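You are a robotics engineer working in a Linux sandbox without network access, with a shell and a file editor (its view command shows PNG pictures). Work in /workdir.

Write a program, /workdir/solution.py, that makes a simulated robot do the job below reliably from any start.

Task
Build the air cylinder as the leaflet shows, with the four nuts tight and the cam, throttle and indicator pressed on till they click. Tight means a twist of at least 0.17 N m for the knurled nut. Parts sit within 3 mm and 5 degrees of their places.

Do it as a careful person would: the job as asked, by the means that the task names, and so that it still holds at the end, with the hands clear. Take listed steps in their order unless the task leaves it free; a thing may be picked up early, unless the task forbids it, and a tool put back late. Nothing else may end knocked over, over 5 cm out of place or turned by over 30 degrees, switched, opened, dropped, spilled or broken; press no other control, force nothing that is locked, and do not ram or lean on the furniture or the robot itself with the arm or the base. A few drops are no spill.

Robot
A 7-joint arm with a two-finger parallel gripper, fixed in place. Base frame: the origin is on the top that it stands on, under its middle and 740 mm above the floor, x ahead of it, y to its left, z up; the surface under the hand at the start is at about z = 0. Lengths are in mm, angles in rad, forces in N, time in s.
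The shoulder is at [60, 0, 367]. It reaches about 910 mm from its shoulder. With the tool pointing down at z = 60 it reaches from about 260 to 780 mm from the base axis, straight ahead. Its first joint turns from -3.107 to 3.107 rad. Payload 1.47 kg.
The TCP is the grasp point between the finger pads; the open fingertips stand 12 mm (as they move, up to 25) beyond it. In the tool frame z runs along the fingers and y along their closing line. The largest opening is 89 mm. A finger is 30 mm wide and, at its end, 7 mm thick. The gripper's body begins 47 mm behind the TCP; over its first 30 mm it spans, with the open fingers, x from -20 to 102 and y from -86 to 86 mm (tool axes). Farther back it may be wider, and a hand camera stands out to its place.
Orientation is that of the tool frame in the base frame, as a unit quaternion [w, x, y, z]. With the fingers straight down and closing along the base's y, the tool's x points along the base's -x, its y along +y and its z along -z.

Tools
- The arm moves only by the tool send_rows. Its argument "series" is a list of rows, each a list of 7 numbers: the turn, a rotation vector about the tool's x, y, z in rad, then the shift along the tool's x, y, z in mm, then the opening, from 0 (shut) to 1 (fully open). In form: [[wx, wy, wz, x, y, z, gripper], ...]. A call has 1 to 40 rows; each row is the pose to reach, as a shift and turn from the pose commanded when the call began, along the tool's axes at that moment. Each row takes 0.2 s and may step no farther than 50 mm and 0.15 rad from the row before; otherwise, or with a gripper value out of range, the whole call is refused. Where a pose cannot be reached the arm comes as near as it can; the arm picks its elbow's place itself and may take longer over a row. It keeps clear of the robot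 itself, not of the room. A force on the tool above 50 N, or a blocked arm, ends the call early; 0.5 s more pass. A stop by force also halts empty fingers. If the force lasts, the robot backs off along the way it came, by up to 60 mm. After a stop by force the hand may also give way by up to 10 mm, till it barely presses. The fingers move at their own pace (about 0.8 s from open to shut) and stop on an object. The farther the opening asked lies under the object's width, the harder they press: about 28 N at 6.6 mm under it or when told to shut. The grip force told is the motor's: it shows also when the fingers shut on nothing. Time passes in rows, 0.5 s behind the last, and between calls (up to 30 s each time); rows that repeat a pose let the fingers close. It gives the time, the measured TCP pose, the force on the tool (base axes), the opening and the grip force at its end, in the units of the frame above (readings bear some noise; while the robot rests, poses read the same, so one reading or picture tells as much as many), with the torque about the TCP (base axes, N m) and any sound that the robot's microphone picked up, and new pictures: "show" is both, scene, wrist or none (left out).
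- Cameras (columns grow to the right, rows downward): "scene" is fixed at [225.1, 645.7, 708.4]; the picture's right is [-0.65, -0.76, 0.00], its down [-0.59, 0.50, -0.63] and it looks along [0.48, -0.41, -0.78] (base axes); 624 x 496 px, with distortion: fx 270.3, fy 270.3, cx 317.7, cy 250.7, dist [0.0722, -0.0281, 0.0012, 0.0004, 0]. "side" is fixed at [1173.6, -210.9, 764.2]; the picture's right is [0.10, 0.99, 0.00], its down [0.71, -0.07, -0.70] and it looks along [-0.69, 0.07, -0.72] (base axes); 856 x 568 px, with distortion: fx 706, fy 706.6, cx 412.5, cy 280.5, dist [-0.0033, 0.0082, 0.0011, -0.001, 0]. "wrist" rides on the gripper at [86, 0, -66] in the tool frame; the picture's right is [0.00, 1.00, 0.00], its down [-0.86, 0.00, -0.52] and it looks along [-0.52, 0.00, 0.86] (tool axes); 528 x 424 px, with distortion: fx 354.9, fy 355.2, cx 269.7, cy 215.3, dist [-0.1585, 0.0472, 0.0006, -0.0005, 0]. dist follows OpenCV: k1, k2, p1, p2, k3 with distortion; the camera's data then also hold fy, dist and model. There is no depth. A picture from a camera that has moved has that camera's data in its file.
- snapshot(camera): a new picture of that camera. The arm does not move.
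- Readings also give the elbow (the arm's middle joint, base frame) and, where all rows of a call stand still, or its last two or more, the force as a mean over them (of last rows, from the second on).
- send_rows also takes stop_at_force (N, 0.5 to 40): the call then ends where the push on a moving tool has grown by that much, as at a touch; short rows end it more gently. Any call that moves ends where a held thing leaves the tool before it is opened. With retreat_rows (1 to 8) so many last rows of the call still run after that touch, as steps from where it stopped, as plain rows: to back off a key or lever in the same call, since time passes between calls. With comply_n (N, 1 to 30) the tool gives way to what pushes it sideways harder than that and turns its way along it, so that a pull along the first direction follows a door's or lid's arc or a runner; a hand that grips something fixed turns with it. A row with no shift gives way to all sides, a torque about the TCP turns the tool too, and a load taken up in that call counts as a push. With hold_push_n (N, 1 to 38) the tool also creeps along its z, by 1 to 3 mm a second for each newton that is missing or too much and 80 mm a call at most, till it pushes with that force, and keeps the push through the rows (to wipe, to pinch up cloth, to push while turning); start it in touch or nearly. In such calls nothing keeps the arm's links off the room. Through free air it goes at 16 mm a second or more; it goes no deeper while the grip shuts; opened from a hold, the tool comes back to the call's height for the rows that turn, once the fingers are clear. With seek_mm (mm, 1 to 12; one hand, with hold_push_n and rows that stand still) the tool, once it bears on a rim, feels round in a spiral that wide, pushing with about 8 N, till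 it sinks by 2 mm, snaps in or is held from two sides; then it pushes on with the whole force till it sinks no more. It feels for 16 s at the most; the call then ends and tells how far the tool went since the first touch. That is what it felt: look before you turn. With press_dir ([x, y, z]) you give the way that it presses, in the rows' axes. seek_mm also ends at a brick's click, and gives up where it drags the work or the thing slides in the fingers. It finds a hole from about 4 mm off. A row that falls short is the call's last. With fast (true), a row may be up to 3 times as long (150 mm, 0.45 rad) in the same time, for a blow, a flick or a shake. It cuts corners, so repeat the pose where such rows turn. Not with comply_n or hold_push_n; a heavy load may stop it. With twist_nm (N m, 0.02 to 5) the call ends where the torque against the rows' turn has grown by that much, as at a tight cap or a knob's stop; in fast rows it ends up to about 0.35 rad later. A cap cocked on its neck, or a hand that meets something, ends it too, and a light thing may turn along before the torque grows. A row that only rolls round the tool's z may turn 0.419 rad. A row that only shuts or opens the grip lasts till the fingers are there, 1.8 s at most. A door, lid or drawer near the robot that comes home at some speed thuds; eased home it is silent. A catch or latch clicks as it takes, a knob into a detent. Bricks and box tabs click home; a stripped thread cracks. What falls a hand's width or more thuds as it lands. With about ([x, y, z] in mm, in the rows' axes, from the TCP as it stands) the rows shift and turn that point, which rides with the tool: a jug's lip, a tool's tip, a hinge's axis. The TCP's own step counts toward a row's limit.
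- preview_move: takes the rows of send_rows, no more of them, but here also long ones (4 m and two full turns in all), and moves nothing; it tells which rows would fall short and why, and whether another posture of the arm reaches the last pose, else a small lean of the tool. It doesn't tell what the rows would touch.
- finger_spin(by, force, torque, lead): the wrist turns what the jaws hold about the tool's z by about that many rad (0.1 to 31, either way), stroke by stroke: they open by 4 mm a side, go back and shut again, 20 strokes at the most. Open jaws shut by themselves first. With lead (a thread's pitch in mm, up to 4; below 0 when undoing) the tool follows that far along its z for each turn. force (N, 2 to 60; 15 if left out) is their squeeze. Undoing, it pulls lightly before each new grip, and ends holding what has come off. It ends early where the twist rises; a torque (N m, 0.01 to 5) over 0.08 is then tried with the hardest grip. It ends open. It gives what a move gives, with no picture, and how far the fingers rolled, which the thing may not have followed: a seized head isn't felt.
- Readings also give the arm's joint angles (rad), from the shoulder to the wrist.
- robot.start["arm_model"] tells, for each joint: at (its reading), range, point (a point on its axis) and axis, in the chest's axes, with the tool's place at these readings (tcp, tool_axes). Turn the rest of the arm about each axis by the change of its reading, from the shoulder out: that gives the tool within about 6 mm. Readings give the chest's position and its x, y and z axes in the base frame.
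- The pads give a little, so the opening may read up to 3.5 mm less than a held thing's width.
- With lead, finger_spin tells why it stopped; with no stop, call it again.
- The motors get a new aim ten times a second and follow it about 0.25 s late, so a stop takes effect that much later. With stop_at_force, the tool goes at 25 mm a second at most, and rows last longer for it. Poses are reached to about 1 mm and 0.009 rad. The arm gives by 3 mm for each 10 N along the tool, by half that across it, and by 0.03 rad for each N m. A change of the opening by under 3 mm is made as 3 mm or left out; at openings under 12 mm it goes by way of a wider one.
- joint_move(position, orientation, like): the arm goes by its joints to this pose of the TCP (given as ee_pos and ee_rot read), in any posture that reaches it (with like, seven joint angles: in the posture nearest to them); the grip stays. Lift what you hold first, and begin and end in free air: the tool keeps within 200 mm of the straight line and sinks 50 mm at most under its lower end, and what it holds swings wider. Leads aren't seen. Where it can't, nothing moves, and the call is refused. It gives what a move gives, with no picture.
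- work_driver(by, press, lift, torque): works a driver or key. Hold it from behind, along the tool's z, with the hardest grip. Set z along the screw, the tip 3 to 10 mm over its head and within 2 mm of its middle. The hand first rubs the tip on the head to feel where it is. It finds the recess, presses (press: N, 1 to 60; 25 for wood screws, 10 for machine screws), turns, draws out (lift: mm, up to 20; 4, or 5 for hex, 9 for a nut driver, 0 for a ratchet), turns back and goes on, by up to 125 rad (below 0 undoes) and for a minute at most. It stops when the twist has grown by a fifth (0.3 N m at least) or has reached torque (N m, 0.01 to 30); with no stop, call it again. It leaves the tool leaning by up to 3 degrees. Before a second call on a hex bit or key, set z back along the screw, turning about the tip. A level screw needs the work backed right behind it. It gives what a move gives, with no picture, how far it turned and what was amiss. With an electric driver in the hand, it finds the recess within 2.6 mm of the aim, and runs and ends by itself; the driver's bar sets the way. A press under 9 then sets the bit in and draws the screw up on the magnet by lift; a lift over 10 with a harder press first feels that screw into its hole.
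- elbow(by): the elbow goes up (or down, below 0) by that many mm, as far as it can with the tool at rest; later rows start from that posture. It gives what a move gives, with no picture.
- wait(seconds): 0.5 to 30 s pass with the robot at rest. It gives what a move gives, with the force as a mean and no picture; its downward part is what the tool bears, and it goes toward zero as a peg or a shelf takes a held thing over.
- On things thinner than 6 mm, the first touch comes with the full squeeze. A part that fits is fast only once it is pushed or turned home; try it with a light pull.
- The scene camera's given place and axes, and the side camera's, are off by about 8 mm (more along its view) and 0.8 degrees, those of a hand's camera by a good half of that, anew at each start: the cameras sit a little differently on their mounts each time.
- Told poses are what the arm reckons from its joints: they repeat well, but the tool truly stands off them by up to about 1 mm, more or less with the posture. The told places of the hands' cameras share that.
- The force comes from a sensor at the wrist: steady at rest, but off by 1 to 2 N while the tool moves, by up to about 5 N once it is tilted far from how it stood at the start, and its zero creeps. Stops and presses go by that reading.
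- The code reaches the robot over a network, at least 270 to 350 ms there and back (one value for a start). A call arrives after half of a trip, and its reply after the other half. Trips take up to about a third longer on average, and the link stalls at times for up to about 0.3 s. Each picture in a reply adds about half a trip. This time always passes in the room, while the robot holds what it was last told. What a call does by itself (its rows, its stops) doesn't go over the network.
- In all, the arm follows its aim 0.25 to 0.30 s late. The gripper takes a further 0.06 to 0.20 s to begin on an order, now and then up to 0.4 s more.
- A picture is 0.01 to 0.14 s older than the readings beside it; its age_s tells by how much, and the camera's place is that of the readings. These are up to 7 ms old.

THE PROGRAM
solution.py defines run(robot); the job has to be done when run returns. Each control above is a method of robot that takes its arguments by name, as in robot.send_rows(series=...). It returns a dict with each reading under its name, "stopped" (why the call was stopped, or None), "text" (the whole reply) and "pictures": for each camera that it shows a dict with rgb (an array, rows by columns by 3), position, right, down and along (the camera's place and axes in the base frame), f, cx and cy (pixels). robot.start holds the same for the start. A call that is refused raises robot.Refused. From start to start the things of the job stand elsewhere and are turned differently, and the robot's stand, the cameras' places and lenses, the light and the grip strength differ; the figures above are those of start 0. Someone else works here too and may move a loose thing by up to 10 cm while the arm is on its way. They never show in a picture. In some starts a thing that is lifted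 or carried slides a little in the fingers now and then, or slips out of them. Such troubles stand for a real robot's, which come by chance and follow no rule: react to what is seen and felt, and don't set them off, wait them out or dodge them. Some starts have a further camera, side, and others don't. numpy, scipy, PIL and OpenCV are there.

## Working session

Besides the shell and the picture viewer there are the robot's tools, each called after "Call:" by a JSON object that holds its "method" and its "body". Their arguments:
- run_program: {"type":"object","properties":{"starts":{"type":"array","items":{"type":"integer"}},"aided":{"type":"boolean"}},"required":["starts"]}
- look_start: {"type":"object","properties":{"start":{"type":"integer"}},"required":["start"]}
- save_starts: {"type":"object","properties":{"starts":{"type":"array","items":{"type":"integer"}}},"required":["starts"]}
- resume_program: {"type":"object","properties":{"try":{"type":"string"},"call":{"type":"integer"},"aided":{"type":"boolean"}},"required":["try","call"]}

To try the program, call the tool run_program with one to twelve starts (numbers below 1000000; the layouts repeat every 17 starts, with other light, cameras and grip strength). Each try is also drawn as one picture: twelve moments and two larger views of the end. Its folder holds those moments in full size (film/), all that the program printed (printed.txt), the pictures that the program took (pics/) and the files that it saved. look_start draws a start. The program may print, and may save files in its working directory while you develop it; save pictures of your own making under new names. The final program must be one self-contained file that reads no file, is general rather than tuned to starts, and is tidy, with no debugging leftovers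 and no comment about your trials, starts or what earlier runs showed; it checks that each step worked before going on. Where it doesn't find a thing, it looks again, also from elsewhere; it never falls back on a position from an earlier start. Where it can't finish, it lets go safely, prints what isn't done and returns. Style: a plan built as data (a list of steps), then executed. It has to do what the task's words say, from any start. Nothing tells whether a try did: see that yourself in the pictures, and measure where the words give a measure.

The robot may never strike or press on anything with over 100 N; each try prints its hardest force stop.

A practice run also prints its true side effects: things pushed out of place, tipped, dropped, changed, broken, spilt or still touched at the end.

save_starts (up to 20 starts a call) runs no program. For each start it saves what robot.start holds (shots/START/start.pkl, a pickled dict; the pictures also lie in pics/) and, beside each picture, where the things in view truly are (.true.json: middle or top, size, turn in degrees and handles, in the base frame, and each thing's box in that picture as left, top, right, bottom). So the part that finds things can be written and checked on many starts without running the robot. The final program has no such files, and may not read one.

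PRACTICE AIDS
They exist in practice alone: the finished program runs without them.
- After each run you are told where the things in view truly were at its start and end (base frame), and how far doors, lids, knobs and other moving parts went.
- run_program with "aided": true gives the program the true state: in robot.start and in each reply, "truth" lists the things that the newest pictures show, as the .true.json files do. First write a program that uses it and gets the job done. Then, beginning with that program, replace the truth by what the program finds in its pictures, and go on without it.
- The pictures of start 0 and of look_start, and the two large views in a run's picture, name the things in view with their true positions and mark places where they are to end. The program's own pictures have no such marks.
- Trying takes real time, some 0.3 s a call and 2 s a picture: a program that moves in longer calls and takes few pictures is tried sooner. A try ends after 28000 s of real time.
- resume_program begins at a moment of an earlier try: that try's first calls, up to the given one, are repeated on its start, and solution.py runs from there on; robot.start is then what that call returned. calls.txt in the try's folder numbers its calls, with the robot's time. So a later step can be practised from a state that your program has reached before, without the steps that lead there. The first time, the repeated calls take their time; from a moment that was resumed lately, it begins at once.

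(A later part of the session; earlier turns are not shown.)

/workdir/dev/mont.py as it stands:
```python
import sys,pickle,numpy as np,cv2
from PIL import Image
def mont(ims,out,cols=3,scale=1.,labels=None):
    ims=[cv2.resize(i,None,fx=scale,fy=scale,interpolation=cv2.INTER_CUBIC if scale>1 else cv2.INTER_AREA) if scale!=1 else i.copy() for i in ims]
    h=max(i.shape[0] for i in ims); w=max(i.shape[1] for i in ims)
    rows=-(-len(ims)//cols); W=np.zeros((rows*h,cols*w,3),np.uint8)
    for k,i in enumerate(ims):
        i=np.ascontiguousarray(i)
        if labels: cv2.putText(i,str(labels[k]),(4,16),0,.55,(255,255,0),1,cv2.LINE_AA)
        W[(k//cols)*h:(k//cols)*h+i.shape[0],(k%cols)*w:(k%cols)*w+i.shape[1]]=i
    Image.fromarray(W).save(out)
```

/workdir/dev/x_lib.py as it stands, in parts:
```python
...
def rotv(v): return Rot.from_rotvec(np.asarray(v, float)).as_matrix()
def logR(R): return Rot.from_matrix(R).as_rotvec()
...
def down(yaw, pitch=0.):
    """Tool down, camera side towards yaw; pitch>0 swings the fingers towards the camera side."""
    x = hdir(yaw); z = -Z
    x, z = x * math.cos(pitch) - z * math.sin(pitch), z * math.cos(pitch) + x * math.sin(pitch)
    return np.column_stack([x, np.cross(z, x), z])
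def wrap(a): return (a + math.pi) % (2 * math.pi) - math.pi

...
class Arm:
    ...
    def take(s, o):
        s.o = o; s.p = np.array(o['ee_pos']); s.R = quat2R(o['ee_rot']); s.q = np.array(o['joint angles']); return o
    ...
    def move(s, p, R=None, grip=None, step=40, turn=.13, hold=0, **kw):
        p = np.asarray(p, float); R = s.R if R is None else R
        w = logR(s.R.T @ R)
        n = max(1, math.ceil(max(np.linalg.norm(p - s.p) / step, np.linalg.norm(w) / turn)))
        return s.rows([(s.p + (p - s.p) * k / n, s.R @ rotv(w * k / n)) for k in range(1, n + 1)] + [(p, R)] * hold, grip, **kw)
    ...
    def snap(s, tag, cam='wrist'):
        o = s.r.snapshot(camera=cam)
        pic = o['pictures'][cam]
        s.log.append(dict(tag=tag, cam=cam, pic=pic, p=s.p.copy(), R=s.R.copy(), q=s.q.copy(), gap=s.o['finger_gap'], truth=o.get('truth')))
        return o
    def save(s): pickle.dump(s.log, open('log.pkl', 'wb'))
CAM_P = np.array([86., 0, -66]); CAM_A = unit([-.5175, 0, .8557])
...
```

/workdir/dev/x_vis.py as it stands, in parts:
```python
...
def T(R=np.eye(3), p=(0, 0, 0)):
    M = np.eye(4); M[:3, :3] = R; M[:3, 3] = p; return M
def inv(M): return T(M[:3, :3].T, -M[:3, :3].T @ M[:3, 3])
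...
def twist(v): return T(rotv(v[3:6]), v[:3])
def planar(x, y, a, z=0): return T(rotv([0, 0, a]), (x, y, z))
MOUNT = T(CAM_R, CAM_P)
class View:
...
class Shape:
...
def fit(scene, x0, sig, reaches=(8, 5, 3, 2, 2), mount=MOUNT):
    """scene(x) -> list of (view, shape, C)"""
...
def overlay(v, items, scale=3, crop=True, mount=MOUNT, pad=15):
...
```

View /workdir/v/a.png

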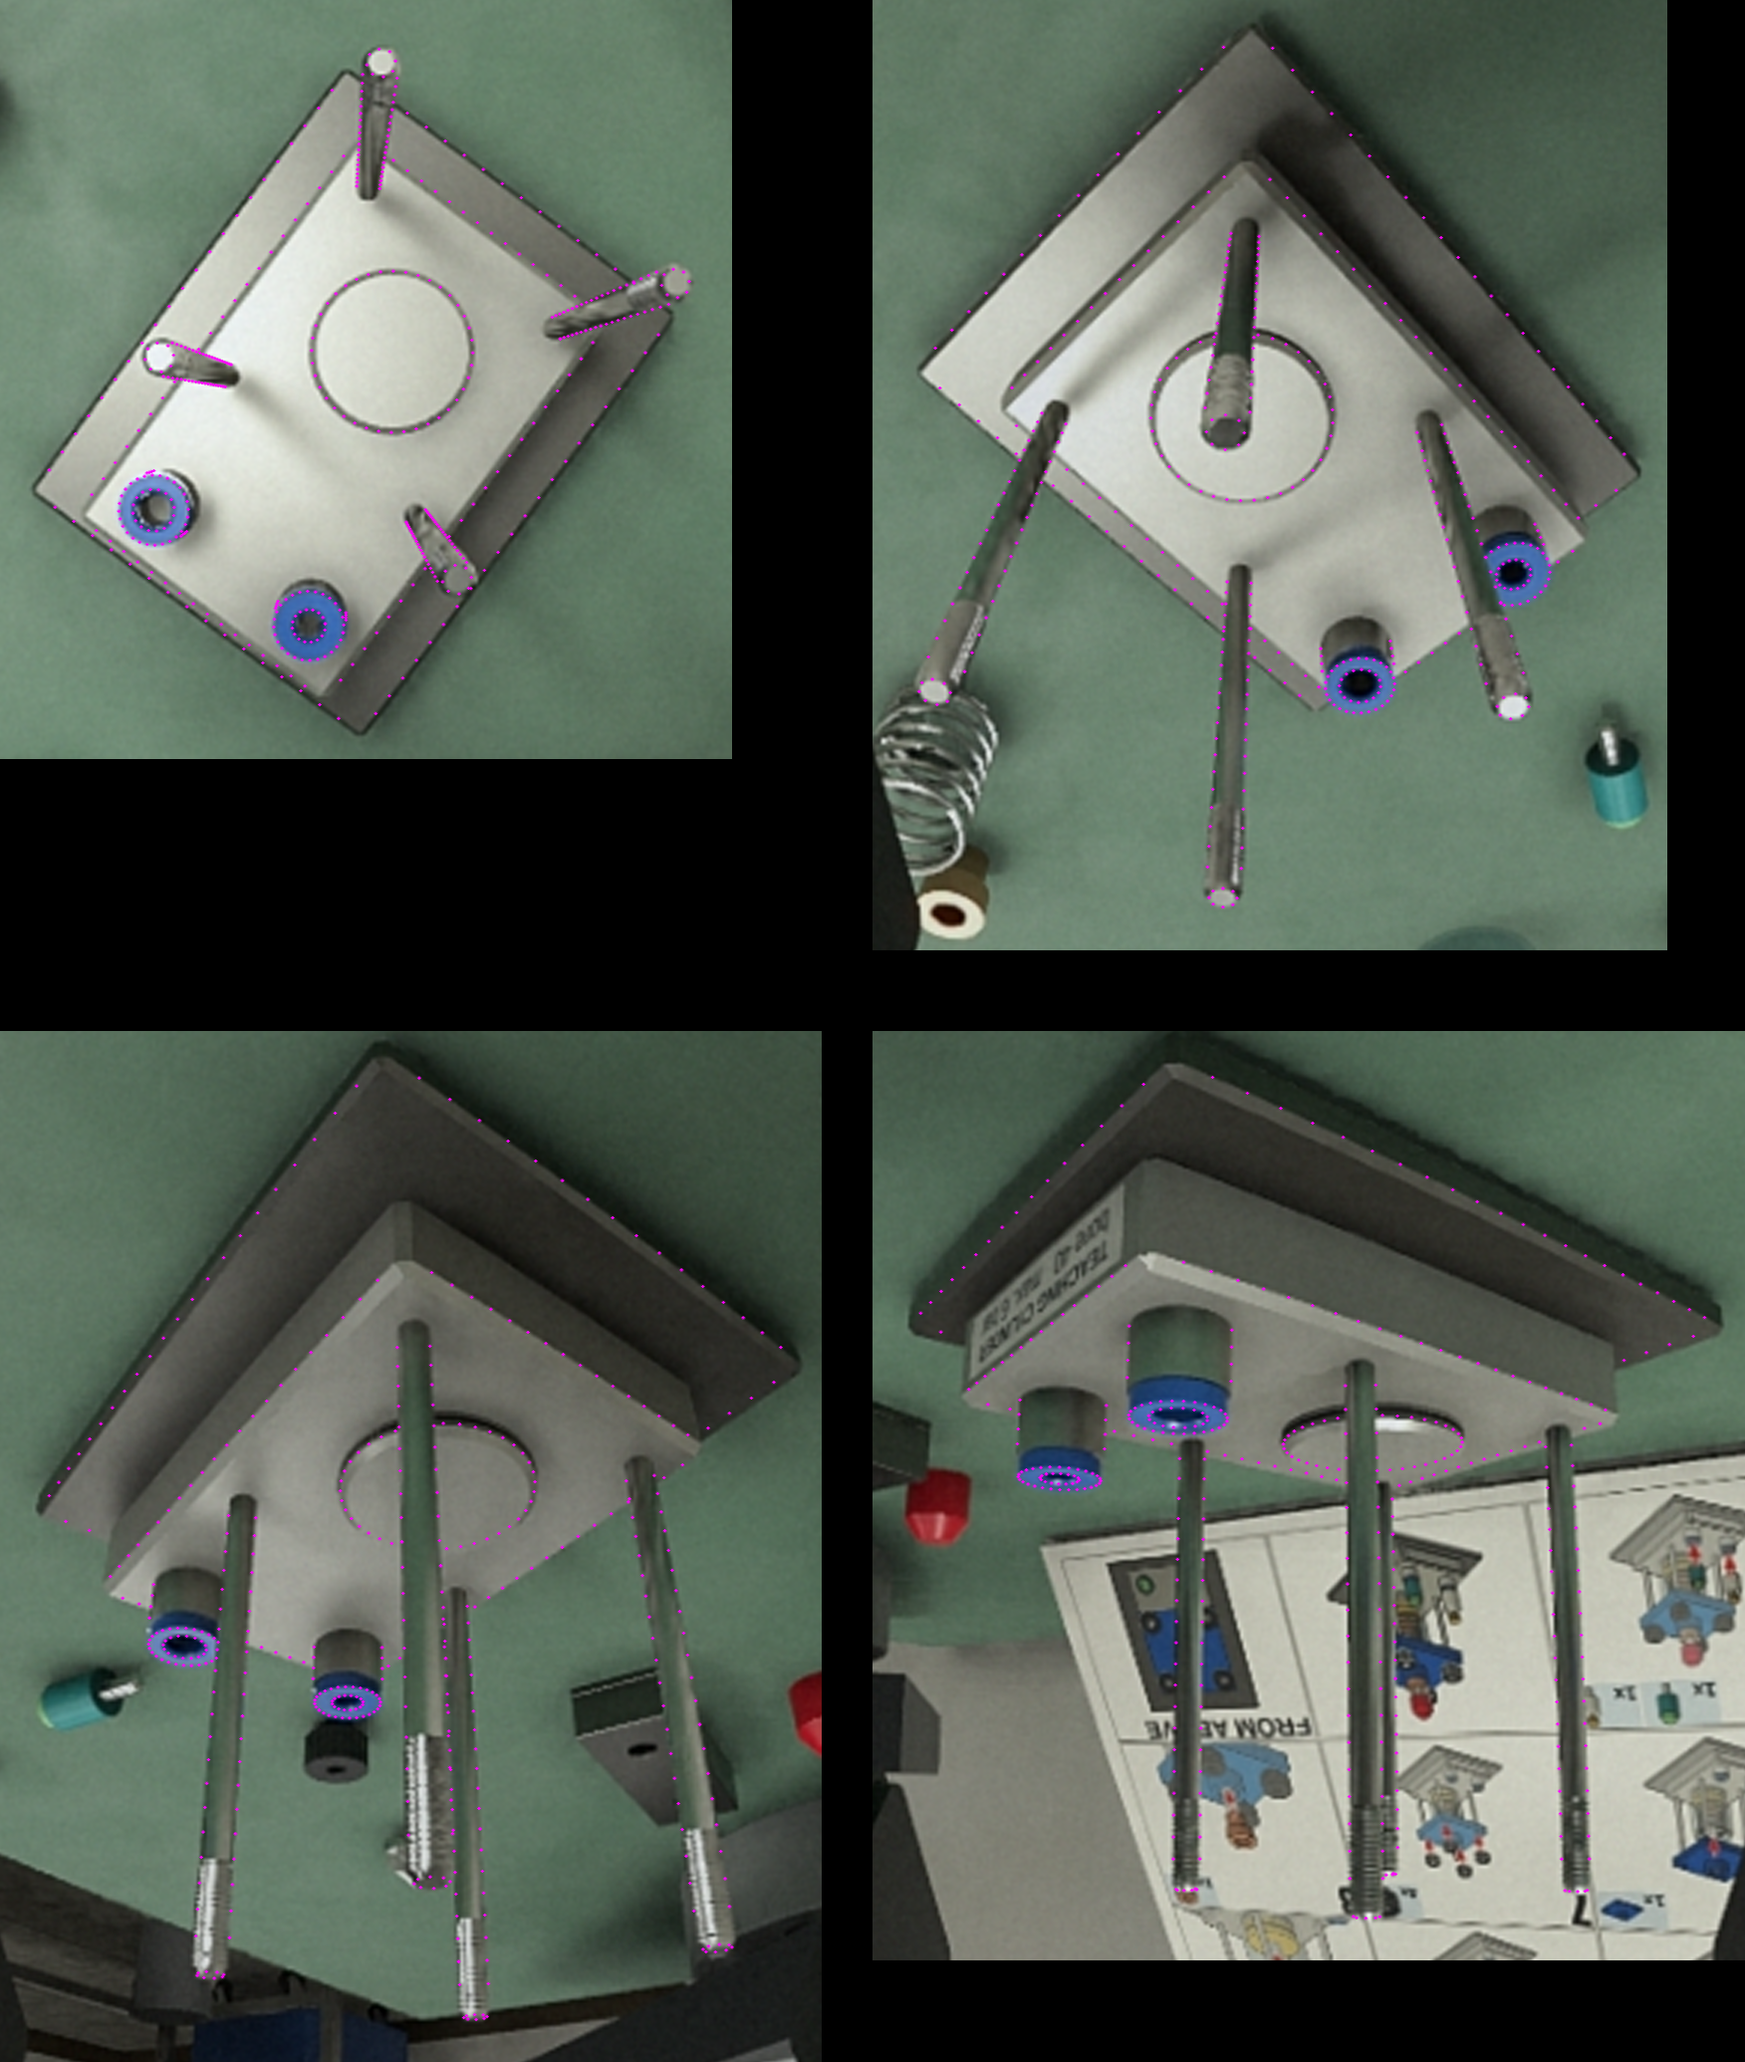

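```bash
cd /workdir; cat > dev/g3.py <<'E'
import sys; sys.path.insert(0,'dev')
from x_vis import *
from mont import *
np.set_printoptions(precision=2,suppress=True,linewidth=180)
L=pickle.load(open('runs/004_start3/log.pkl','rb'))
M=MOUNT@twist(np.load('dev/g2.npy')[4:10])
def rev(segs,holes=(),solid=True):
    return Shape(rings=[(0,0,z,r,32) for z0,z1,r in segs for z in(z0,z1)]+[(0,0,z,r,24) for z,r in holes],walls=[(0,0,z0+1,z1-1,r,10) for z0,z1,r in segs],cyls=[(0,0,z0,z1,r) for z0,z1,r in segs] if solid else [])
def cap(g):
    z0,z1,w,zb,rb,rh,h,hr=g
    return Shape(rings=[(0,0,zb,rb,32),(0,0,zb,rh,32)]+[(a*h,b*h,z1,hr,12) for a in(-1,1) for b in(-1,1)],walls=[(0,0,z1,zb,rb,6)],
      lines=[l for z in(z0,z1) for l in [((-w+3,s*w,z),(w-3,s*w,z),14) for s in(-1,1)]+[((s*w,-w+3,z),(s*w,w-3,z),14) for s in(-1,1)]],cyls=[(0,0,z1,zb,rb)],boxes=[(-w,w,-w,w,z0,z1)])
P={'cylinder barrel':((486,-72,0),[23.5,20.2,70],lambda g:rev([(0,g[2],g[0])],[(g[2],g[1])])),
'piston':((553,-436,0),[19.5,16,5,118,3.5,128],lambda g:rev([(0,g[1],g[0]),(g[1],g[3],g[2]),(g[3],g[5],g[4])])),
'stop sleeve':((602,-398,0),[10,20,5.7],lambda g:rev([(0,g[1],g[0])],[(g[1],g[2])])),
'return spring':((456,-273,0),[18,42,15.5],lambda g:rev([(1,g[1],g[0])],[(g[1],g[2])])),
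'guide bush':((508,-251,0),[7.8,13,11,24,5.7],lambda g:rev([(0,g[1],g[0]),(g[1],g[3],g[2])],[(g[3],g[4])])),
'knurled nut':((626,-198,0),[6,5,10.7,17,3.4],lambda g:rev([(0,g[1],g[0]),(g[1],g[3],g[2])],[(g[3],g[4])])),
'front cap':((674,-328,17),[4,20,38,35,13,8.3,28,3.6],cap),
'air throttle':((241,29,129),[-24,4,-9,8.5,11,13,2.5,16,5.5,24,8.5],lambda g:rev([(g[0],g[2],g[1]),(g[2],g[4],g[3]),(g[5],g[7],g[6]),(g[7],g[9],g[8])])),
'pressure indicator':((381,-87,43),[-20.5,3,-7,8,13.5,6.3,16.5,3,20.5,8],lambda g:rev([(g[0],g[2],g[1]),(g[2],g[4],g[3]),(g[4],g[6],g[5]),(g[6]+3.9,g[8],g[7])])),
}
ims=[]
for n,(c,g0,mk) in P.items():
    V=[View(l['pic']) for l in L if l['tag'].startswith(n)]
    ly=n in('air throttle','pressure indicator')
    best=None
    for flip in ((0,np.pi) if ly else (0,)):
      def scene(x):
        B=planar(*x[:3],x[3]); sh=mk(x[4:])
        if ly: B=B@T(rotv([0,np.pi/2,0]),(0,0,x[-1]))
        return [(v,sh,inv(v.tool@M)@B) for v in V]
      x0=np.r_[c[0]-.4,c[1]+1.4,math.radians(c[2])+flip,0,g0]
      sig=np.r_[2,2,.1,.01 if ly else 1,np.full(len(g0),1.5)]
      if ly: sig[4]=.01
      x,info=fit(scene,x0,sig,(5,4,3,2,2,1.5,1.5),M)
      if best is None or info['score']>best[1]['score']: best=(x,info,scene(x))
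    x,info,sc=best
    print(n,x[:2],np.degrees(x[2]).round(1),'z0',x[3].round(2),x[4:],round(info['score'],2),round(info['rms'],2))
    for v,sh,C in sc[1:3]:
        im=overlay(v,[(sh,C)],4,mount=M,pad=8)[::-1,::-1]; k=min(1,480/max(im.shape)); ims.append(cv2.resize(im,None,fx=k,fy=k,interpolation=cv2.INTER_AREA))
mont(ims,'v/a.png',4)
E
time python3 dev/g3.py
```

```text
cylinder barrel [485.15 -71.3 ] 0.0 z0 0.51 [23.54 19.94 70.24] 0.62 0.21
piston [ 552.18 -434.34] -0.0 z0 0.27 [ 19.44  15.68   4.98 117.9    3.34 126.4 ] 0.73 0.2
stop sleeve [ 601.18 -395.88] -0.0 z0 0.33 [ 9.91 19.79  5.71] 0.73 0.19
return spring [ 455.01 -271.61] -0.0 z0 0.15 [17.2  41.69 15.79] 0.51 0.24
guide bush [ 507.32 -249.61] 0.0 z0 0.53 [ 7.82 14.08 10.96 23.79  5.44] 0.65 0.19
knurled nut [ 624.97 -197.09] 0.0 z0 0.21 [ 6.32  5.35 10.96 16.75  3.52] 0.76 0.18
front cap [ 673.21 -326.46] 16.4 z0 -0.14 [ 5.1  19.05 38.   34.55 14.04  8.29 28.15  3.66] 0.82 0.17
air throttle [240.11  30.18] 127.9 z0 0.0 [-24.     4.09 -10.46   8.63  11.41  13.59   2.61  16.69   5.91  23.8    8.93] 0.64 0.17
pressure indicator [381.15 -84.97] 42.5 z0 0.0 [-20.5    2.79  -7.32   8.06  12.85   6.55  16.24   2.31  20.14   8.04] 0.51 0.19
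real	0m4.350s
user	0m4.361s
sys	0m0.240s
```

View /workdir/v/a.png

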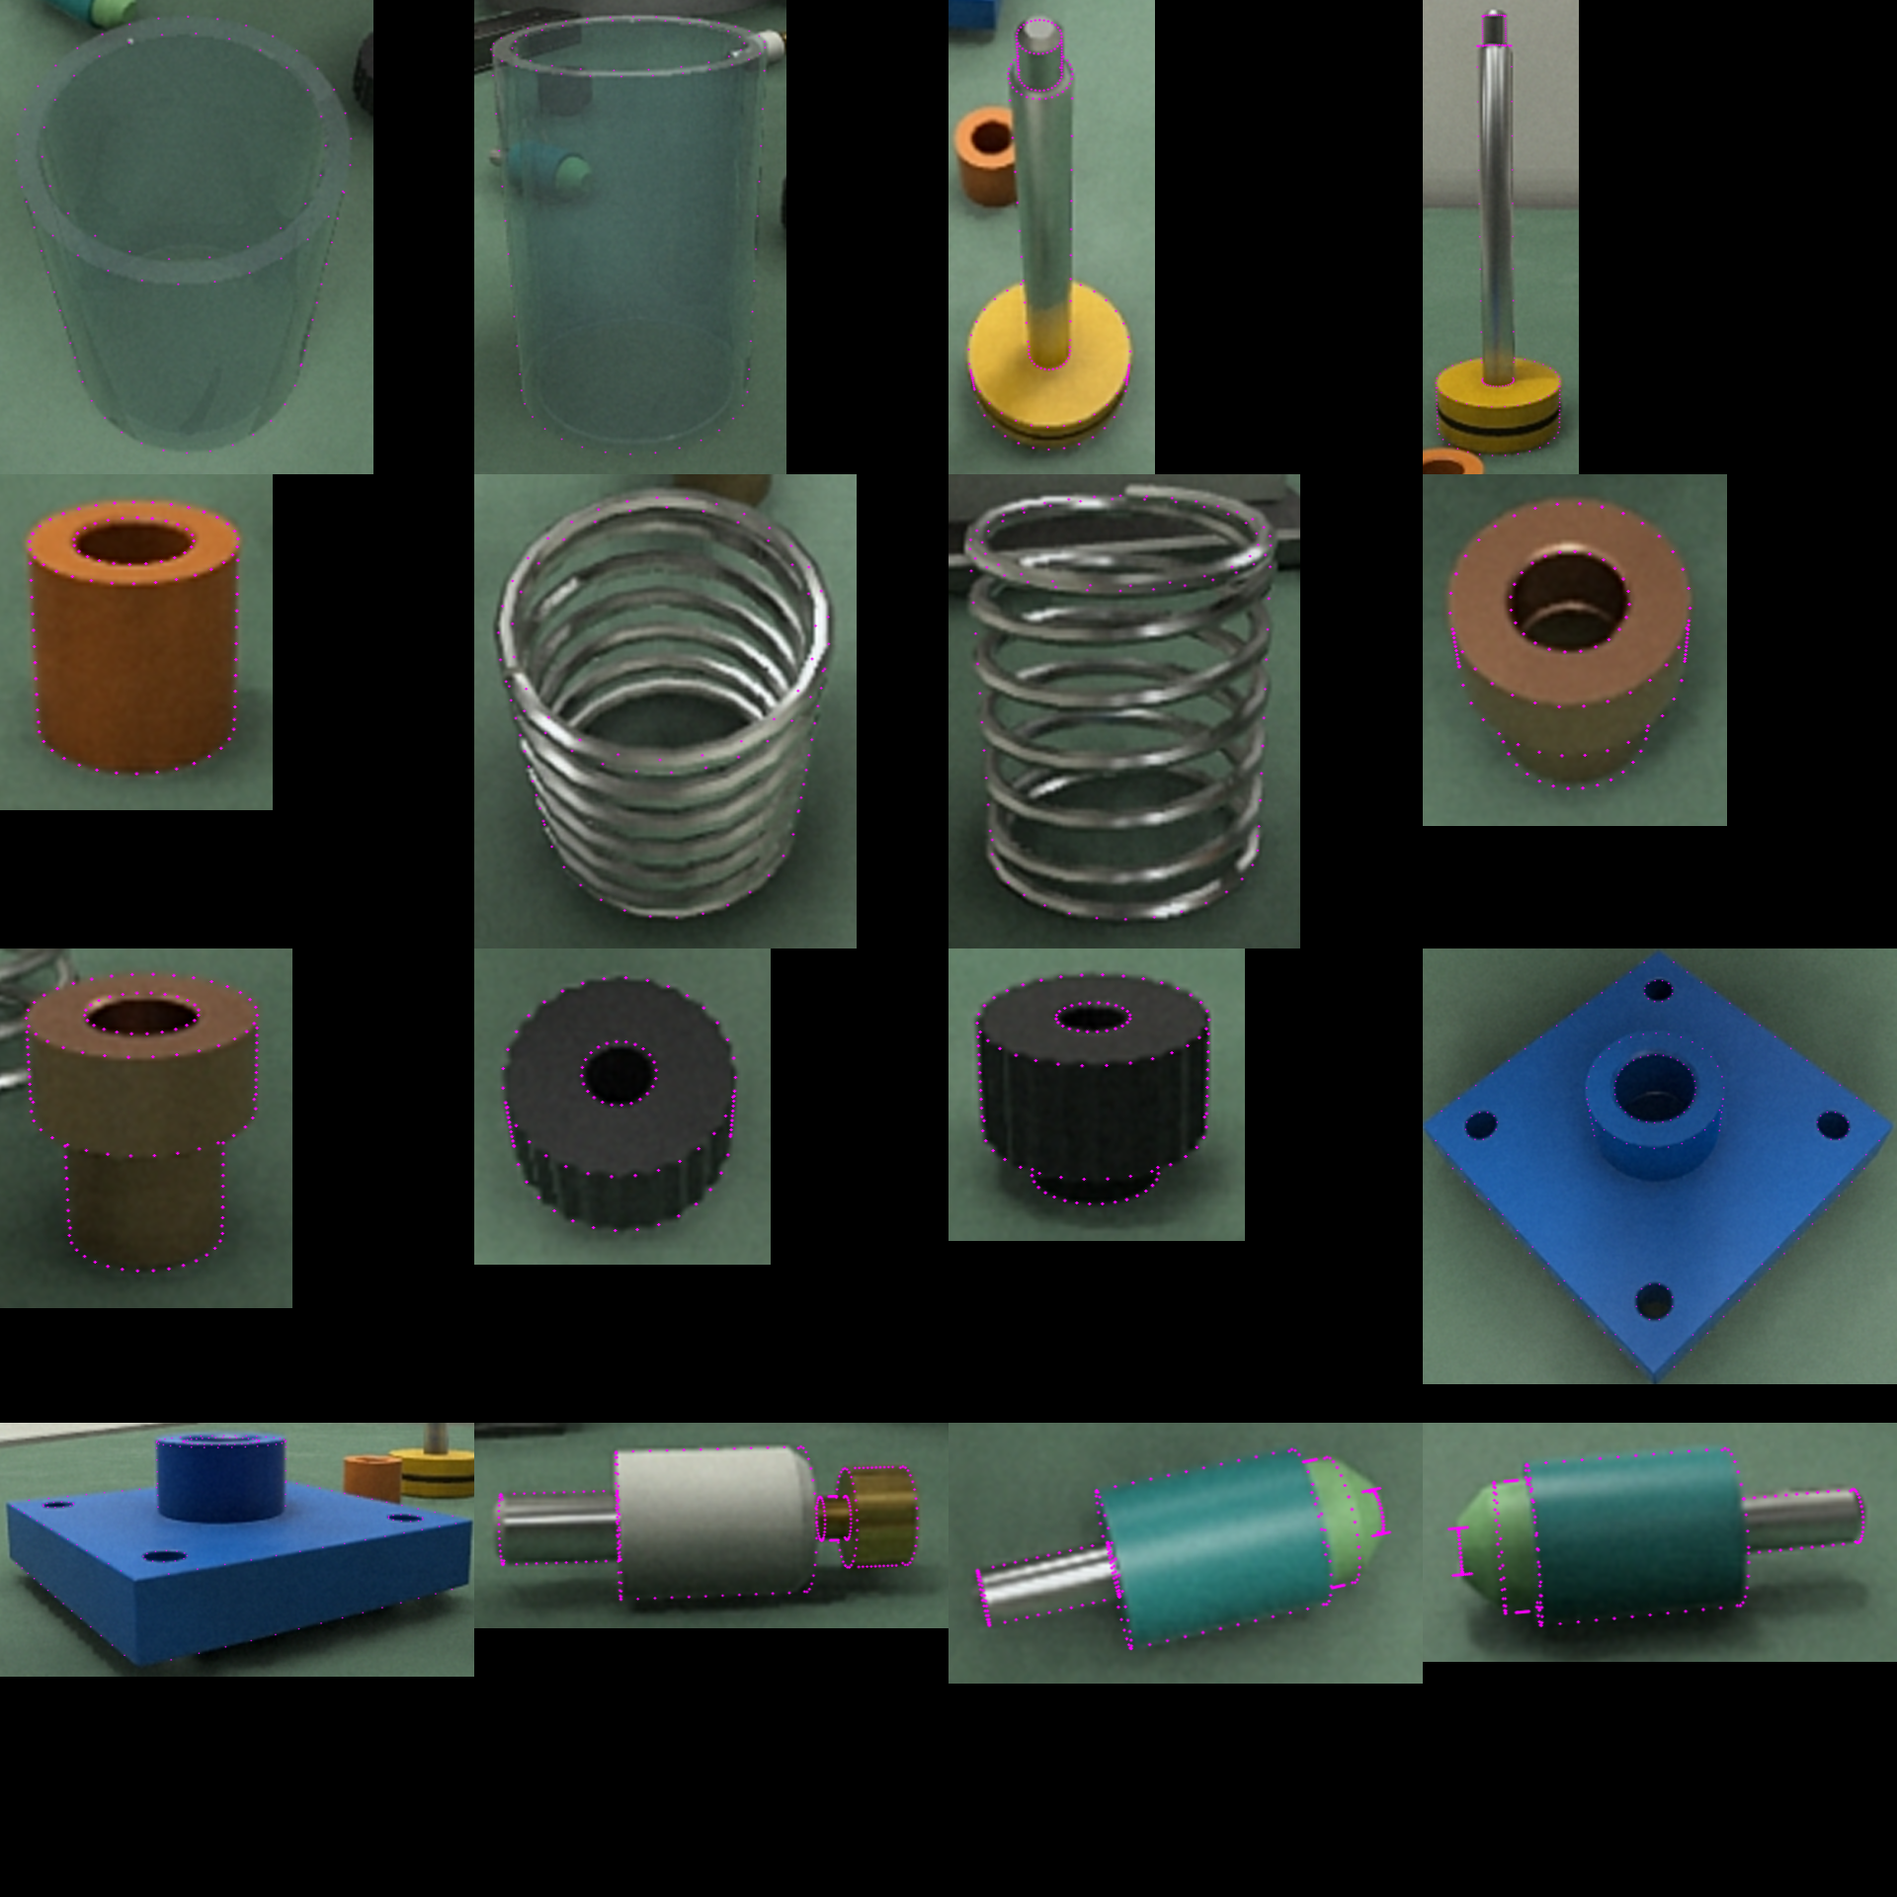

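```bash
cd /workdir/dev && cat > e3.py <<'E'
def run(robot):
    np.set_printoptions(precision=2,suppress=True,linewidth=200)
    a = Arm(robot)
    a.move([a.p[0], a.p[1], 420])
    print('q',a.q)
    # yaw by rows only
    y0=math.atan2(a.R[1,0],a.R[0,0])
    print(a.o['text'])
    sg=-1 if a.q[6]<0 else 1
    a.move([420,0,450])
    for k in range(1,5):
        a.move([420,0,450],down(y0+sg*k*math.pi/4)); print('q',a.q,a.o['elbow'],a.o['t'])
    a.move(a.p,hold=10); print('q',a.q,a.o['elbow'],a.o['t'])
    for y in(-2.5,-1.5,-.5,.5,1.5,2.5,0):
        a.move([420,0,480],down(y) if abs(wrap(y-math.atan2(a.R[1,0],a.R[0,0])))<3 else down(y),turn=.14); a.snap(f'pan{y}'); print('q',a.q,a.o['t'])
    sc=robot.start['pictures']['scene']['position']
    a.move([420,0,450],down(1.57,-1.0)); a.snap('scenecam')
    a.move([420,0,450],down(0,-.9)); a.snap('post')
    a.move([400,0,300],down(0,0)); a.snap('stand')
    a.move([400,150,300],down(0.4,0)); a.snap('stand')
    a.move([450,-150,260],down(0,0),hold=2)
    # dead reckoning
    cp,cR=a.p.copy(),a.R.copy()
    R0=np.array([[0,1,0],[-.8557,0,-.5175],[-.5175,0,.8557]]).T
    def rel(d,n=1,hold=0,tag=''):
        nonlocal cp
        d=np.array(d,float)
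        ser=[[0,0,0,*map(float,cR.T@d*k/n),1.] for k in list(range(1,n+1))+[n]*hold]
        o=a.take(robot.send_rows(series=ser,show='wrist')); cp=cp+d; c=o['pictures']['wrist']
        Rt=np.column_stack([c['right'],c['down'],c['along']])@R0.T
        a.log.append(dict(tag='rel',cam='wrist',pic=c,p=a.p.copy(),R=a.R.copy(),q=a.q.copy(),gap=o['finger_gap'],cp=cp.copy()))
        print(d,n,hold,'ee',a.p-cp,'cam',c['position']-Rt@CAM_P-cp,'rot',1e3*logR(a.R@cR.T),1e3*logR(Rt@cR.T),'F',o['force'],o['t'])
    for d,n,h in[((0,0,0),1,0),((0,0,0),1,0),((0,0,0),1,3),((.3,0,0),1,0),((.3,0,0),1,0),((.3,0,0),1,0),((-.3,0,0),1,0),((-.3,0,0),1,0),((0,.3,0),1,0),((0,.3,0),1,0),((0,-.3,0),1,0),((0,-.3,0),1,0),((0,0,-5),1,0),((0,0,-5),1,0),((0,0,-30),2,0),((0,0,0),1,0),((0,0,-30),6,0),((0,0,0),1,0),((0,0,70),2,0),((0,0,0),1,0),((40,0,0),1,0),((0,0,0),1,0),((-40,0,0),1,2),((0,0,0),1,0),((0,40,0),1,2),((0,0,0),1,0),((0,-40,0),4,2),((0,0,0),1,0)]:
        rel(d,n,h)
    # touch the table
    a.move([470,120,260],down(0)); a.move([470,120,40])
    for g in (1,.85,.53,.25,.12,0):
        a.move([470,120,35],down(0),grip=g,hold=5); f0=a.o['force']
        a.move([470,120,0],step=2,stop_at_force=3); print(g,a.o['finger_gap'],a.p,a.o['force'],f0,a.o['stopped'],a.o['t'])
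        o=a.take(robot.wait(seconds=.5)); print('   ',a.p,o['force'])
        c=a.snap('touch')['pictures']['wrist']; Rt=np.column_stack([c['right'],c['down'],c['along']])@R0.T; print('   cam',c['position']-Rt@CAM_P)
        for k in range(2):
            o=a.take(robot.send_rows(series=[[0,0,0,0,0,1.,g]]*3)); print('   +1',a.p,o['force'])
    print(a.o['text'])
    a.move([470,120,200],down(0),grip=1)
    a.save()
E
cat x_lib.py e3.py > ../solution.py
```

```text
(no output)
```

Call:
{"method": "run_program", "body": {"starts": [2], "aided": true}}

```text
start 2: the program ran to its end; ended at 159 s after 97 calls; force stops 0; side effects: none; picture: runs/005_start2/film.png
truly, at the start (base frame, mm): cylinder base middle [455.0, -203.0, 63.0], turned 135.0 degrees; cylinder barrel middle [555.0, -7.0, 35.0], turned -27.0 degrees; piston middle [709.0, -154.0, 64.0], turned 179.0 degrees; stop sleeve middle [609.0, -215.0, 10.0], turned 23.0 degrees; return spring middle [625.0, -139.0, 22.0], turned -163.0 degrees; front cap middle [626.0, -332.0, 18.0], turned 110.0 degrees; guide bush middle [779.0, -419.0, 12.0], turned -120.0 degrees; knurled nut middle [523.0, -297.0, 9.0], turned -180.0 degrees; knurled nut middle [538.0, -78.0, 9.0], turned 170.0 degrees; knurled nut middle [498.0, 34.0, 9.0], turned -13.0 degrees; knurled nut middle [381.0, -104.0, 9.0], turned 69.0 degrees; trip cam middle [319.0, -75.0, 12.0], turned 86.0 degrees; air throttle middle [360.0, 90.0, 9.0], turned 111.0 degrees; pressure indicator middle [341.0, 12.0, 8.0], turned 174.0 degrees; fitting holder middle [258.0, -25.0, 9.0], turned 135.0 degrees; leaflet middle [223.0, -365.0, 133.0], turned 138.0 degrees
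truly, at the end (base frame, mm): cylinder base middle [455.0, -203.0, 63.0], turned 135.0 degrees; cylinder barrel middle [555.0, -7.0, 35.0], turned -27.0 degrees; piston middle [709.0, -154.0, 64.0], turned 179.0 degrees; stop sleeve middle [609.0, -215.0, 10.0], turned 23.0 degrees; return spring middle [625.0, -139.0, 22.0], turned -163.0 degrees; front cap middle [626.0, -332.0, 18.0], turned 110.0 degrees; guide bush middle [779.0, -419.0, 12.0], turned -120.0 degrees; knurled nut middle [523.0, -297.0, 9.0], turned -180.0 degrees; knurled nut middle [538.0, -78.0, 9.0], turned 170.0 degrees; knurled nut middle [498.0, 34.0, 9.0], turned -13.0 degrees; knurled nut middle [381.0, -104.0, 9.0], turned 69.0 degrees; trip cam middle [319.0, -75.0, 12.0], turned 86.0 degrees; air throttle middle [360.0, 90.0, 9.0], turned 111.0 degrees; pressure indicator middle [341.0, 12.0, 8.0], turned 174.0 degrees; fitting holder middle [258.0, -25.0, 9.0], turned 135.0 degrees
05.8
    [469.9 120.2  12.2] [0.8, -0.1, 0.3]
   cam [470.9  118.77  12.89]
   +1 [469.9 120.2  12.1] [-0.4, -0.5, 2.8]
   +1 [469.9 120.2  12.1] [-1.5, -0.8, 5.7]
0.85 76.0 [470.3 120.5  16.9] [0.2, -0.6, 0.9] [0.2, -0.3, -0.2] stopped in row 11: the force on the tool changed by as much as was asked; the commanded pose now lies on the row's line, as far along as the tool got 115.7
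    [470.  119.4  16.9] [0.4, -0.2, 0.2]
   cam [471.09 118.26  17.74]
   +1 [470.1 119.4  16.8] [-0.3, -0.5, 2.6]
   +1 [470.1 119.6  16.7] [-1.4, -0.7, 5.3]
0.53 47.7 [470.7 120.2  23.3] [0.8, 0.3, 0.4] [0.2, -0.1, -0.4] stopped in row 7: the force on the tool changed by as much as was asked; the commanded pose now lies on the row's line, as far along as the tool got 124.8
    [470.5 120.1  23.3] [0.8, 0.1, 0.4]
   cam [471.4  119.02  23.98]
   +1 [470.2 120.2  23.2] [1.7, -0.5, 2.6]
   +1 [470.2 120.3  23.2] [0.0, -0.9, 5.9]
0.25 21.7 [470.9 119.7  25.2] [0.3, -0.4, 0.2] [0.4, -0.3, -0.2] stopped in row 6: the force on the tool changed by as much as was asked; the commanded pose now lies on the row's line, as far along as the tool got 133.7
    [470.1 120.1  25.1] [0.4, -0.3, 0.1]
   cam [471.05 118.77  26.11]
   +1 [470.2 120.1  25. ] [-0.7, -0.7, 2.6]
   +1 [470.2 120.1  25. ] [-1.5, -1.2, 5.5]
0.12 10.5 [470.7 119.5  25. ] [0.4, -0.1, 0.1] [0.3, -0.2, -0.2] stopped in row 6: the force on the tool changed by as much as was asked; the commanded pose now lies on the row's line, as far along as the tool got 142.7
    [470.6 119.4  25. ] [0.4, -0.3, 0.0]
   cam [471.64 118.12  25.97]
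   +1 [470.6 119.4  24.9] [-0.7, -0.3, 2.6]
   +1 [470.6 119.5  24.9] [-1.8, -1.2, 5.4]
0 0.0 [470.9 120.8  24.2] [0.1, -0.1, 0.3] [0.2, -0.3, -0.3] stopped in row 7: the force on the tool changed by as much as was asked; the commanded pose now lies on the row's line, as far along as the tool got 151.8
    [469.6 119.8  24.3] [0.1, -0.1, 0.2]
   cam [470.62 118.67  25.07]
   +1 [469.7 119.9  24.3] [-0.8, -0.6, 3.0]
   +1 [469.7 119.9  24.3] [-1.8, -1.0, 5.6]
t: 156.6
ee_pos: [469.7, 119.9, 24.3]
ee_rot: [0.0, 1.0, -0.001, 0.0]
force: [-1.8, -1.0, 5.6]
mean force: [-1.64, -0.96, 5.65]
moment: [0.01, 0.06, 0.02]
finger_gap: 0.0
grasp_force: 19.7
joint angles: [-0.25, 0.635, 0.428, 2.304, -0.805, 0.349, 0.88]
elbow: [270.9, -31.1, 575.0]
joints allow a turn about the tool's z of: [3.665, -4.189]
chest position: [-0.0, -0.0, 367.0]
chest axes: [[1.0, 0.0, 0.0001], [0.0, 1.0, 0.0], [-0.0001, 0.0, 1.0]]
```

```bash
cd /workdir; head -70 runs/005_start2/printed.txt; python3 - <<'E'
import sys; sys.path.insert(0,'dev')
from mont import *
L=pickle.load(open('runs/005_start2/log.pkl','rb'))
S=L[:11]
mont([l['pic']['rgb'] for l in S],'v/a.png',4,1,[l['tag'] for l in S])
E
```

```text
q [-1.76 -0.86  1.04  1.98  0.72  1.66  2.29]
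t: 1.5
ee_pos: [455.8, -82.9, 420.0]
ee_rot: [0.001, -0.001, 1.0, 0.0]
force: [0.0, 0.0, 0.0]
moment: [0.0, 0.01, 0.0]
finger_gap: 88.7
grasp_force: 0.0
joint angles: [-1.765, -0.857, 1.044, 1.983, 0.717, 1.656, 2.295]
elbow: [144.0, 192.0, 579.1]
joints allow a turn about the tool's z of: [1.047, -5.934]
chest position: [-0.0, -0.0, 367.0]
chest axes: [[1.0, 0.0, 0.0], [0.0, 1.0, 0.0], [0.0, 0.0, 1.0]]
q [-1.39 -0.83  0.87  2.02  0.61  1.71  1.74] [64.2, 199.0, 589.1] 5.4
q [-1.19 -0.69  0.81  2.05  0.48  1.6   1.08] [35.0, 162.1, 616.1] 7.7
q [-0.98 -0.58  0.71  2.06  0.37  1.54  0.42] [16.9, 125.9, 632.8] 9.7
q [-0.81 -0.52  0.6   2.07  0.29  1.51 -0.29] [7.9, 98.1, 643.1] 12.0
q [-0.81 -0.52  0.6   2.07  0.29  1.51 -0.28] [7.9, 98.1, 643.1] 15.1
q [-1.43 -0.82  0.85  1.93  0.6   1.79  1.88] 19.6
q [-1.18 -0.65  0.79  1.95  0.44  1.67  1.04] 22.6
q [-0.93 -0.53  0.67  1.97  0.31  1.61  0.18] 25.5
q [-0.69 -0.46  0.51  1.98  0.22  1.57 -0.72] 28.4
q [-0.48 -0.42  0.37  1.98  0.14  1.56 -1.65] 31.4
q [-0.3  -0.4   0.23  1.98  0.09  1.55 -2.6 ] 34.4
q [-0.8  -0.48  0.59  1.97  0.26  1.59 -0.26] 39.3
[0. 0. 0.] 1 0 ee [0.1 0.3 0.1] cam [ 1.01 -1.27  0.65] rot [0. 0. 0.] [-1.85 -1.14 -0.08] F [0.0, 0.1, 0.0] 56.9
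[0. 0. 0.] 1 0 ee [0.  0.3 0.1] cam [ 1.01 -1.27  0.66] rot [0. 0. 0.] [-1.8  -1.03 -0.08] F [0.1, -0.2, 0.2] 58.1
[0. 0. 0.] 1 3 ee [0.  0.3 0.1] cam [ 1.02 -1.27  0.66] rot [0. 0. 0.] [-1.8  -1.07 -0.08] F [0.2, 0.0, 0.0] 59.9
[0.3 0.  0. ] 1 0 ee [-0.2  0.3  0.1] cam [ 0.72 -1.27  0.65] rot [0. 0. 0.] [-1.8  -1.11 -0.03] F [0.0, -0.2, 0.1] 61.1
[0.3 0.  0. ] 1 0 ee [-0.5  0.3  0.1] cam [ 0.41 -1.27  0.66] rot [0. 0. 0.] [-1.8  -1.03 -0.08] F [0.3, -0.3, 0.0] 62.5
[0.3 0.  0. ] 1 0 ee [ 0.1 -0.2  0.9] cam [ 1.31 -1.36  1.86] rot [0. 0. 0.] [-2.05 -1.03 -0.4 ] F [0.5, -0.3, -0.1] 63.8
[-0.3  0.   0. ] 1 0 ee [ 0.3 -0.1  0.8] cam [ 1.5  -1.25  1.77] rot [0. 0. 0.] [-1.91 -0.92 -0.48] F [0.3, 0.1, -0.1] 65.0
[-0.3  0.   0. ] 1 0 ee [-0.5  0.1  0.8] cam [ 0.68 -0.97  1.58] rot [0. 0. 0.] [-1.85 -0.72 -0.08] F [0.4, -0.2, 0.0] 66.2
[0.  0.3 0. ] 1 0 ee [-0.4 -0.3  0.9] cam [ 0.79 -1.38  1.68] rot [0. 0. 0.] [-1.94 -0.76 -0.05] F [0.4, -0.4, -0.1] 67.4
[0.  0.3 0. ] 1 0 ee [-0.1  0.6  0.8] cam [ 0.98 -0.7   1.68] rot [0. 0. 0.] [-2.08 -0.72  0.05] F [0.3, 0.0, -0.1] 68.7
[ 0.  -0.3  0. ] 1 0 ee [-0.1  0.7  0.8] cam [ 0.99 -0.58  1.78] rot [0. 0. 0.] [-1.99 -0.76 -0.19] F [0.3, -0.1, -0.1] 70.0
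[ 0.  -0.3  0. ] 1 0 ee [-0.4  0.   0.9] cam [ 0.51 -1.25  1.46] rot [0. 0. 0.] [-2.08 -1.03 -0.44] F [0.3, 0.0, 0.0] 71.2
[ 0.  0. -5.] 1 0 ee [-0.  -0.3  0.5] cam [ 1.09 -1.28  1.38] rot [0. 0. 0.] [-1.92 -0.81 -0.1 ] F [0.4, -0.1, 0.1] 72.4
[ 0.  0. -5.] 1 0 ee [0.4 0.9 0. ] cam [ 1.34 -0.51  0.73] rot [0. 0. 0.] [-1.17 -0.14 -0.32] F [0.3, -0.4, 0.2] 73.6
[  0.   0. -30.] 2 0 ee [0.4 0.6 0.7] cam [ 1.22 -0.73  1.37] rot [0.   2.   0.01] [-1.43  0.25 -0.28] F [0.2, -0.4, 0.5] 75.1
[0. 0. 0.] 1 0 ee [0.3 0.5 1. ] cam [ 1.19 -0.78  1.68] rot [0. 0. 0.] [-2.14 -0.8  -0.3 ] F [0.3, -0.3, 0.1] 76.3
[  0.   0. -30.] 6 0 ee [-0.   0.3  0.2] cam [ 1.06 -0.89  1.12] rot [0. 0. 0.] [-1.79 -0.31  0.13] F [0.1, -0.1, 0.2] 78.5
[0. 0. 0.] 1 0 ee [-0.   0.3  0.4] cam [ 1.09 -0.9   1.28] rot [0. 0. 0.] [-2.18 -0.81 -0.09] F [0.2, -0.1, 0.3] 79.7
[ 0.  0. 70.] 2 0 ee [-0.6  0.2  1.3] cam [ 0.38 -1.23  1.96] rot [-6.01 -5.99  1.99] [-6.51 -6.77  1.6 ] F [0.6, 0.0, -0.3] 81.1
[0. 0. 0.] 1 0 ee [-0.5  0.3  0.9] cam [ 0.54 -1.17  1.55] rot [-4. -4.  2.] [-4.83 -4.58  1.09] F [0.3, -0.3, 0.0] 82.4
[40.  0.  0.] 1 0 ee [0.2 0.5 1.3] cam [ 1.46 -0.85  2.15] rot [-4. -2.  2.] [-4.72 -3.41  0.89] F [0.6, 0.1, 0.2] 83.6
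[0. 0. 0.] 1 0 ee [-0.5  0.2  1.1] cam [ 0.62 -1.14  1.77] rot [-4. -4.  2.] [-4.87 -4.35  0.71] F [0.2, -0.2, -0.1] 84.9
[-40.   0.   0.] 1 2 ee [-0.4  0.6 -0.1] cam [ 0.61 -0.66  0.79] rot [-4. -4.  2.] [-4.81 -4.08  0.97] F [0.5, -0.2, 0.0] 86.5
[0. 0. 0.] 1 0 ee [-0.1  0.6  0. ] cam [ 0.91 -0.66  0.88] rot [-4. -4.  2.] [-4.79 -4.22  1.06] F [0.5, 0.0, -0.1] 87.7
[ 0. 40.  0.] 1 2 ee [-0.9  0.1  0.2] cam [ 0.23 -0.96  0.85] rot [-4. -4.  2.] [-5.01 -4.49  0.81] F [0.4, -0.3, -0.1] 89.3
[0. 0. 0.] 1 0 ee [-0.9  0.   0.2] cam [ 0.33 -1.13  0.85] rot [-4. -4.  2.] [-4.7  -4.49  0.72] F [0.2, -0.1, 0.0] 90.6
[  0. -40.   0.] 4 2 ee [-0.1  0.   0.3] cam [ 0.95 -1.27  1.04] rot [-4. -4.  2.] [-4.66 -4.66  1.1 ] F [0.3, -0.1, 0.1] 92.8
[0. 0. 0.] 1 0 ee [-0.   0.1  0.4] cam [ 0.95 -1.18  1.04] rot [-4. -4.  2.] [-4.75 -4.66  1.13] F [0.5, -0.1, 0.1] 94.1
1 88.7 [469.9 120.2  12.2] [0.4, -0.1, 0.4] [0.4, -0.1, -0.1] stopped in row 14: the force on the tool changed by as much as was asked; the commanded pose now lies on the row's line, as far along as the tool got 105.8
    [469.9 120.2  12.2] [0.8, -0.1, 0.3]
   cam [470.9  118.77  12.89]
   +1 [469.9 120.2  12.1] [-0.4, -0.5, 2.8]
   +1 [469.9 120.2  12.1] [-1.5, -0.8, 5.7]
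0.85 76.0 [470.3 120.5  16.9] [0.2, -0.6, 0.9] [0.2, -0.3, -0.2] stopped in row 11: the force on the tool changed by as much as was asked; the commanded pose now lies on the row's line, as far along as the tool got 115.7
    [470.  119.4  16.9] [0.4, -0.2, 0.2]
   cam [471.09 118.26  17.74]
   +1 [470.1 119.4  16.8] [-0.3, -0.5, 2.6]
   +1 [470.1 119.6  16.7] [-1.4, -0.7, 5.3]
0.53 47.7 [470.7 120.2  23.3] [0.8, 0.3, 0.4] [0.2, -0.1, -0.4] stopped in row 7: the force on the tool changed by as much as was asked; the commanded pose now lies on the row's line, as far along as the tool got 124.8
    [470.5 120.1  23.3] [0.8, 0.1, 0.4]
   cam [471.4  119.02  23.98]
   +1 [470.2 120.2  23.2] [1.7, -0.5, 2.6]
   +1 [470.2 120.3  23.2] [0.0, -0.9, 5.9]
0.25 21.7 [470.9 119.7  25.2] [0.3, -0.4, 0.2] [0.4, -0.3, -0.2] stopped in row 6: the force on the tool changed by as much as was asked; the commanded pose now lies on the row's line, as far along as the tool got 133.7
    [470.1 120.1  25.1] [0.4, -0.3, 0.1]
```

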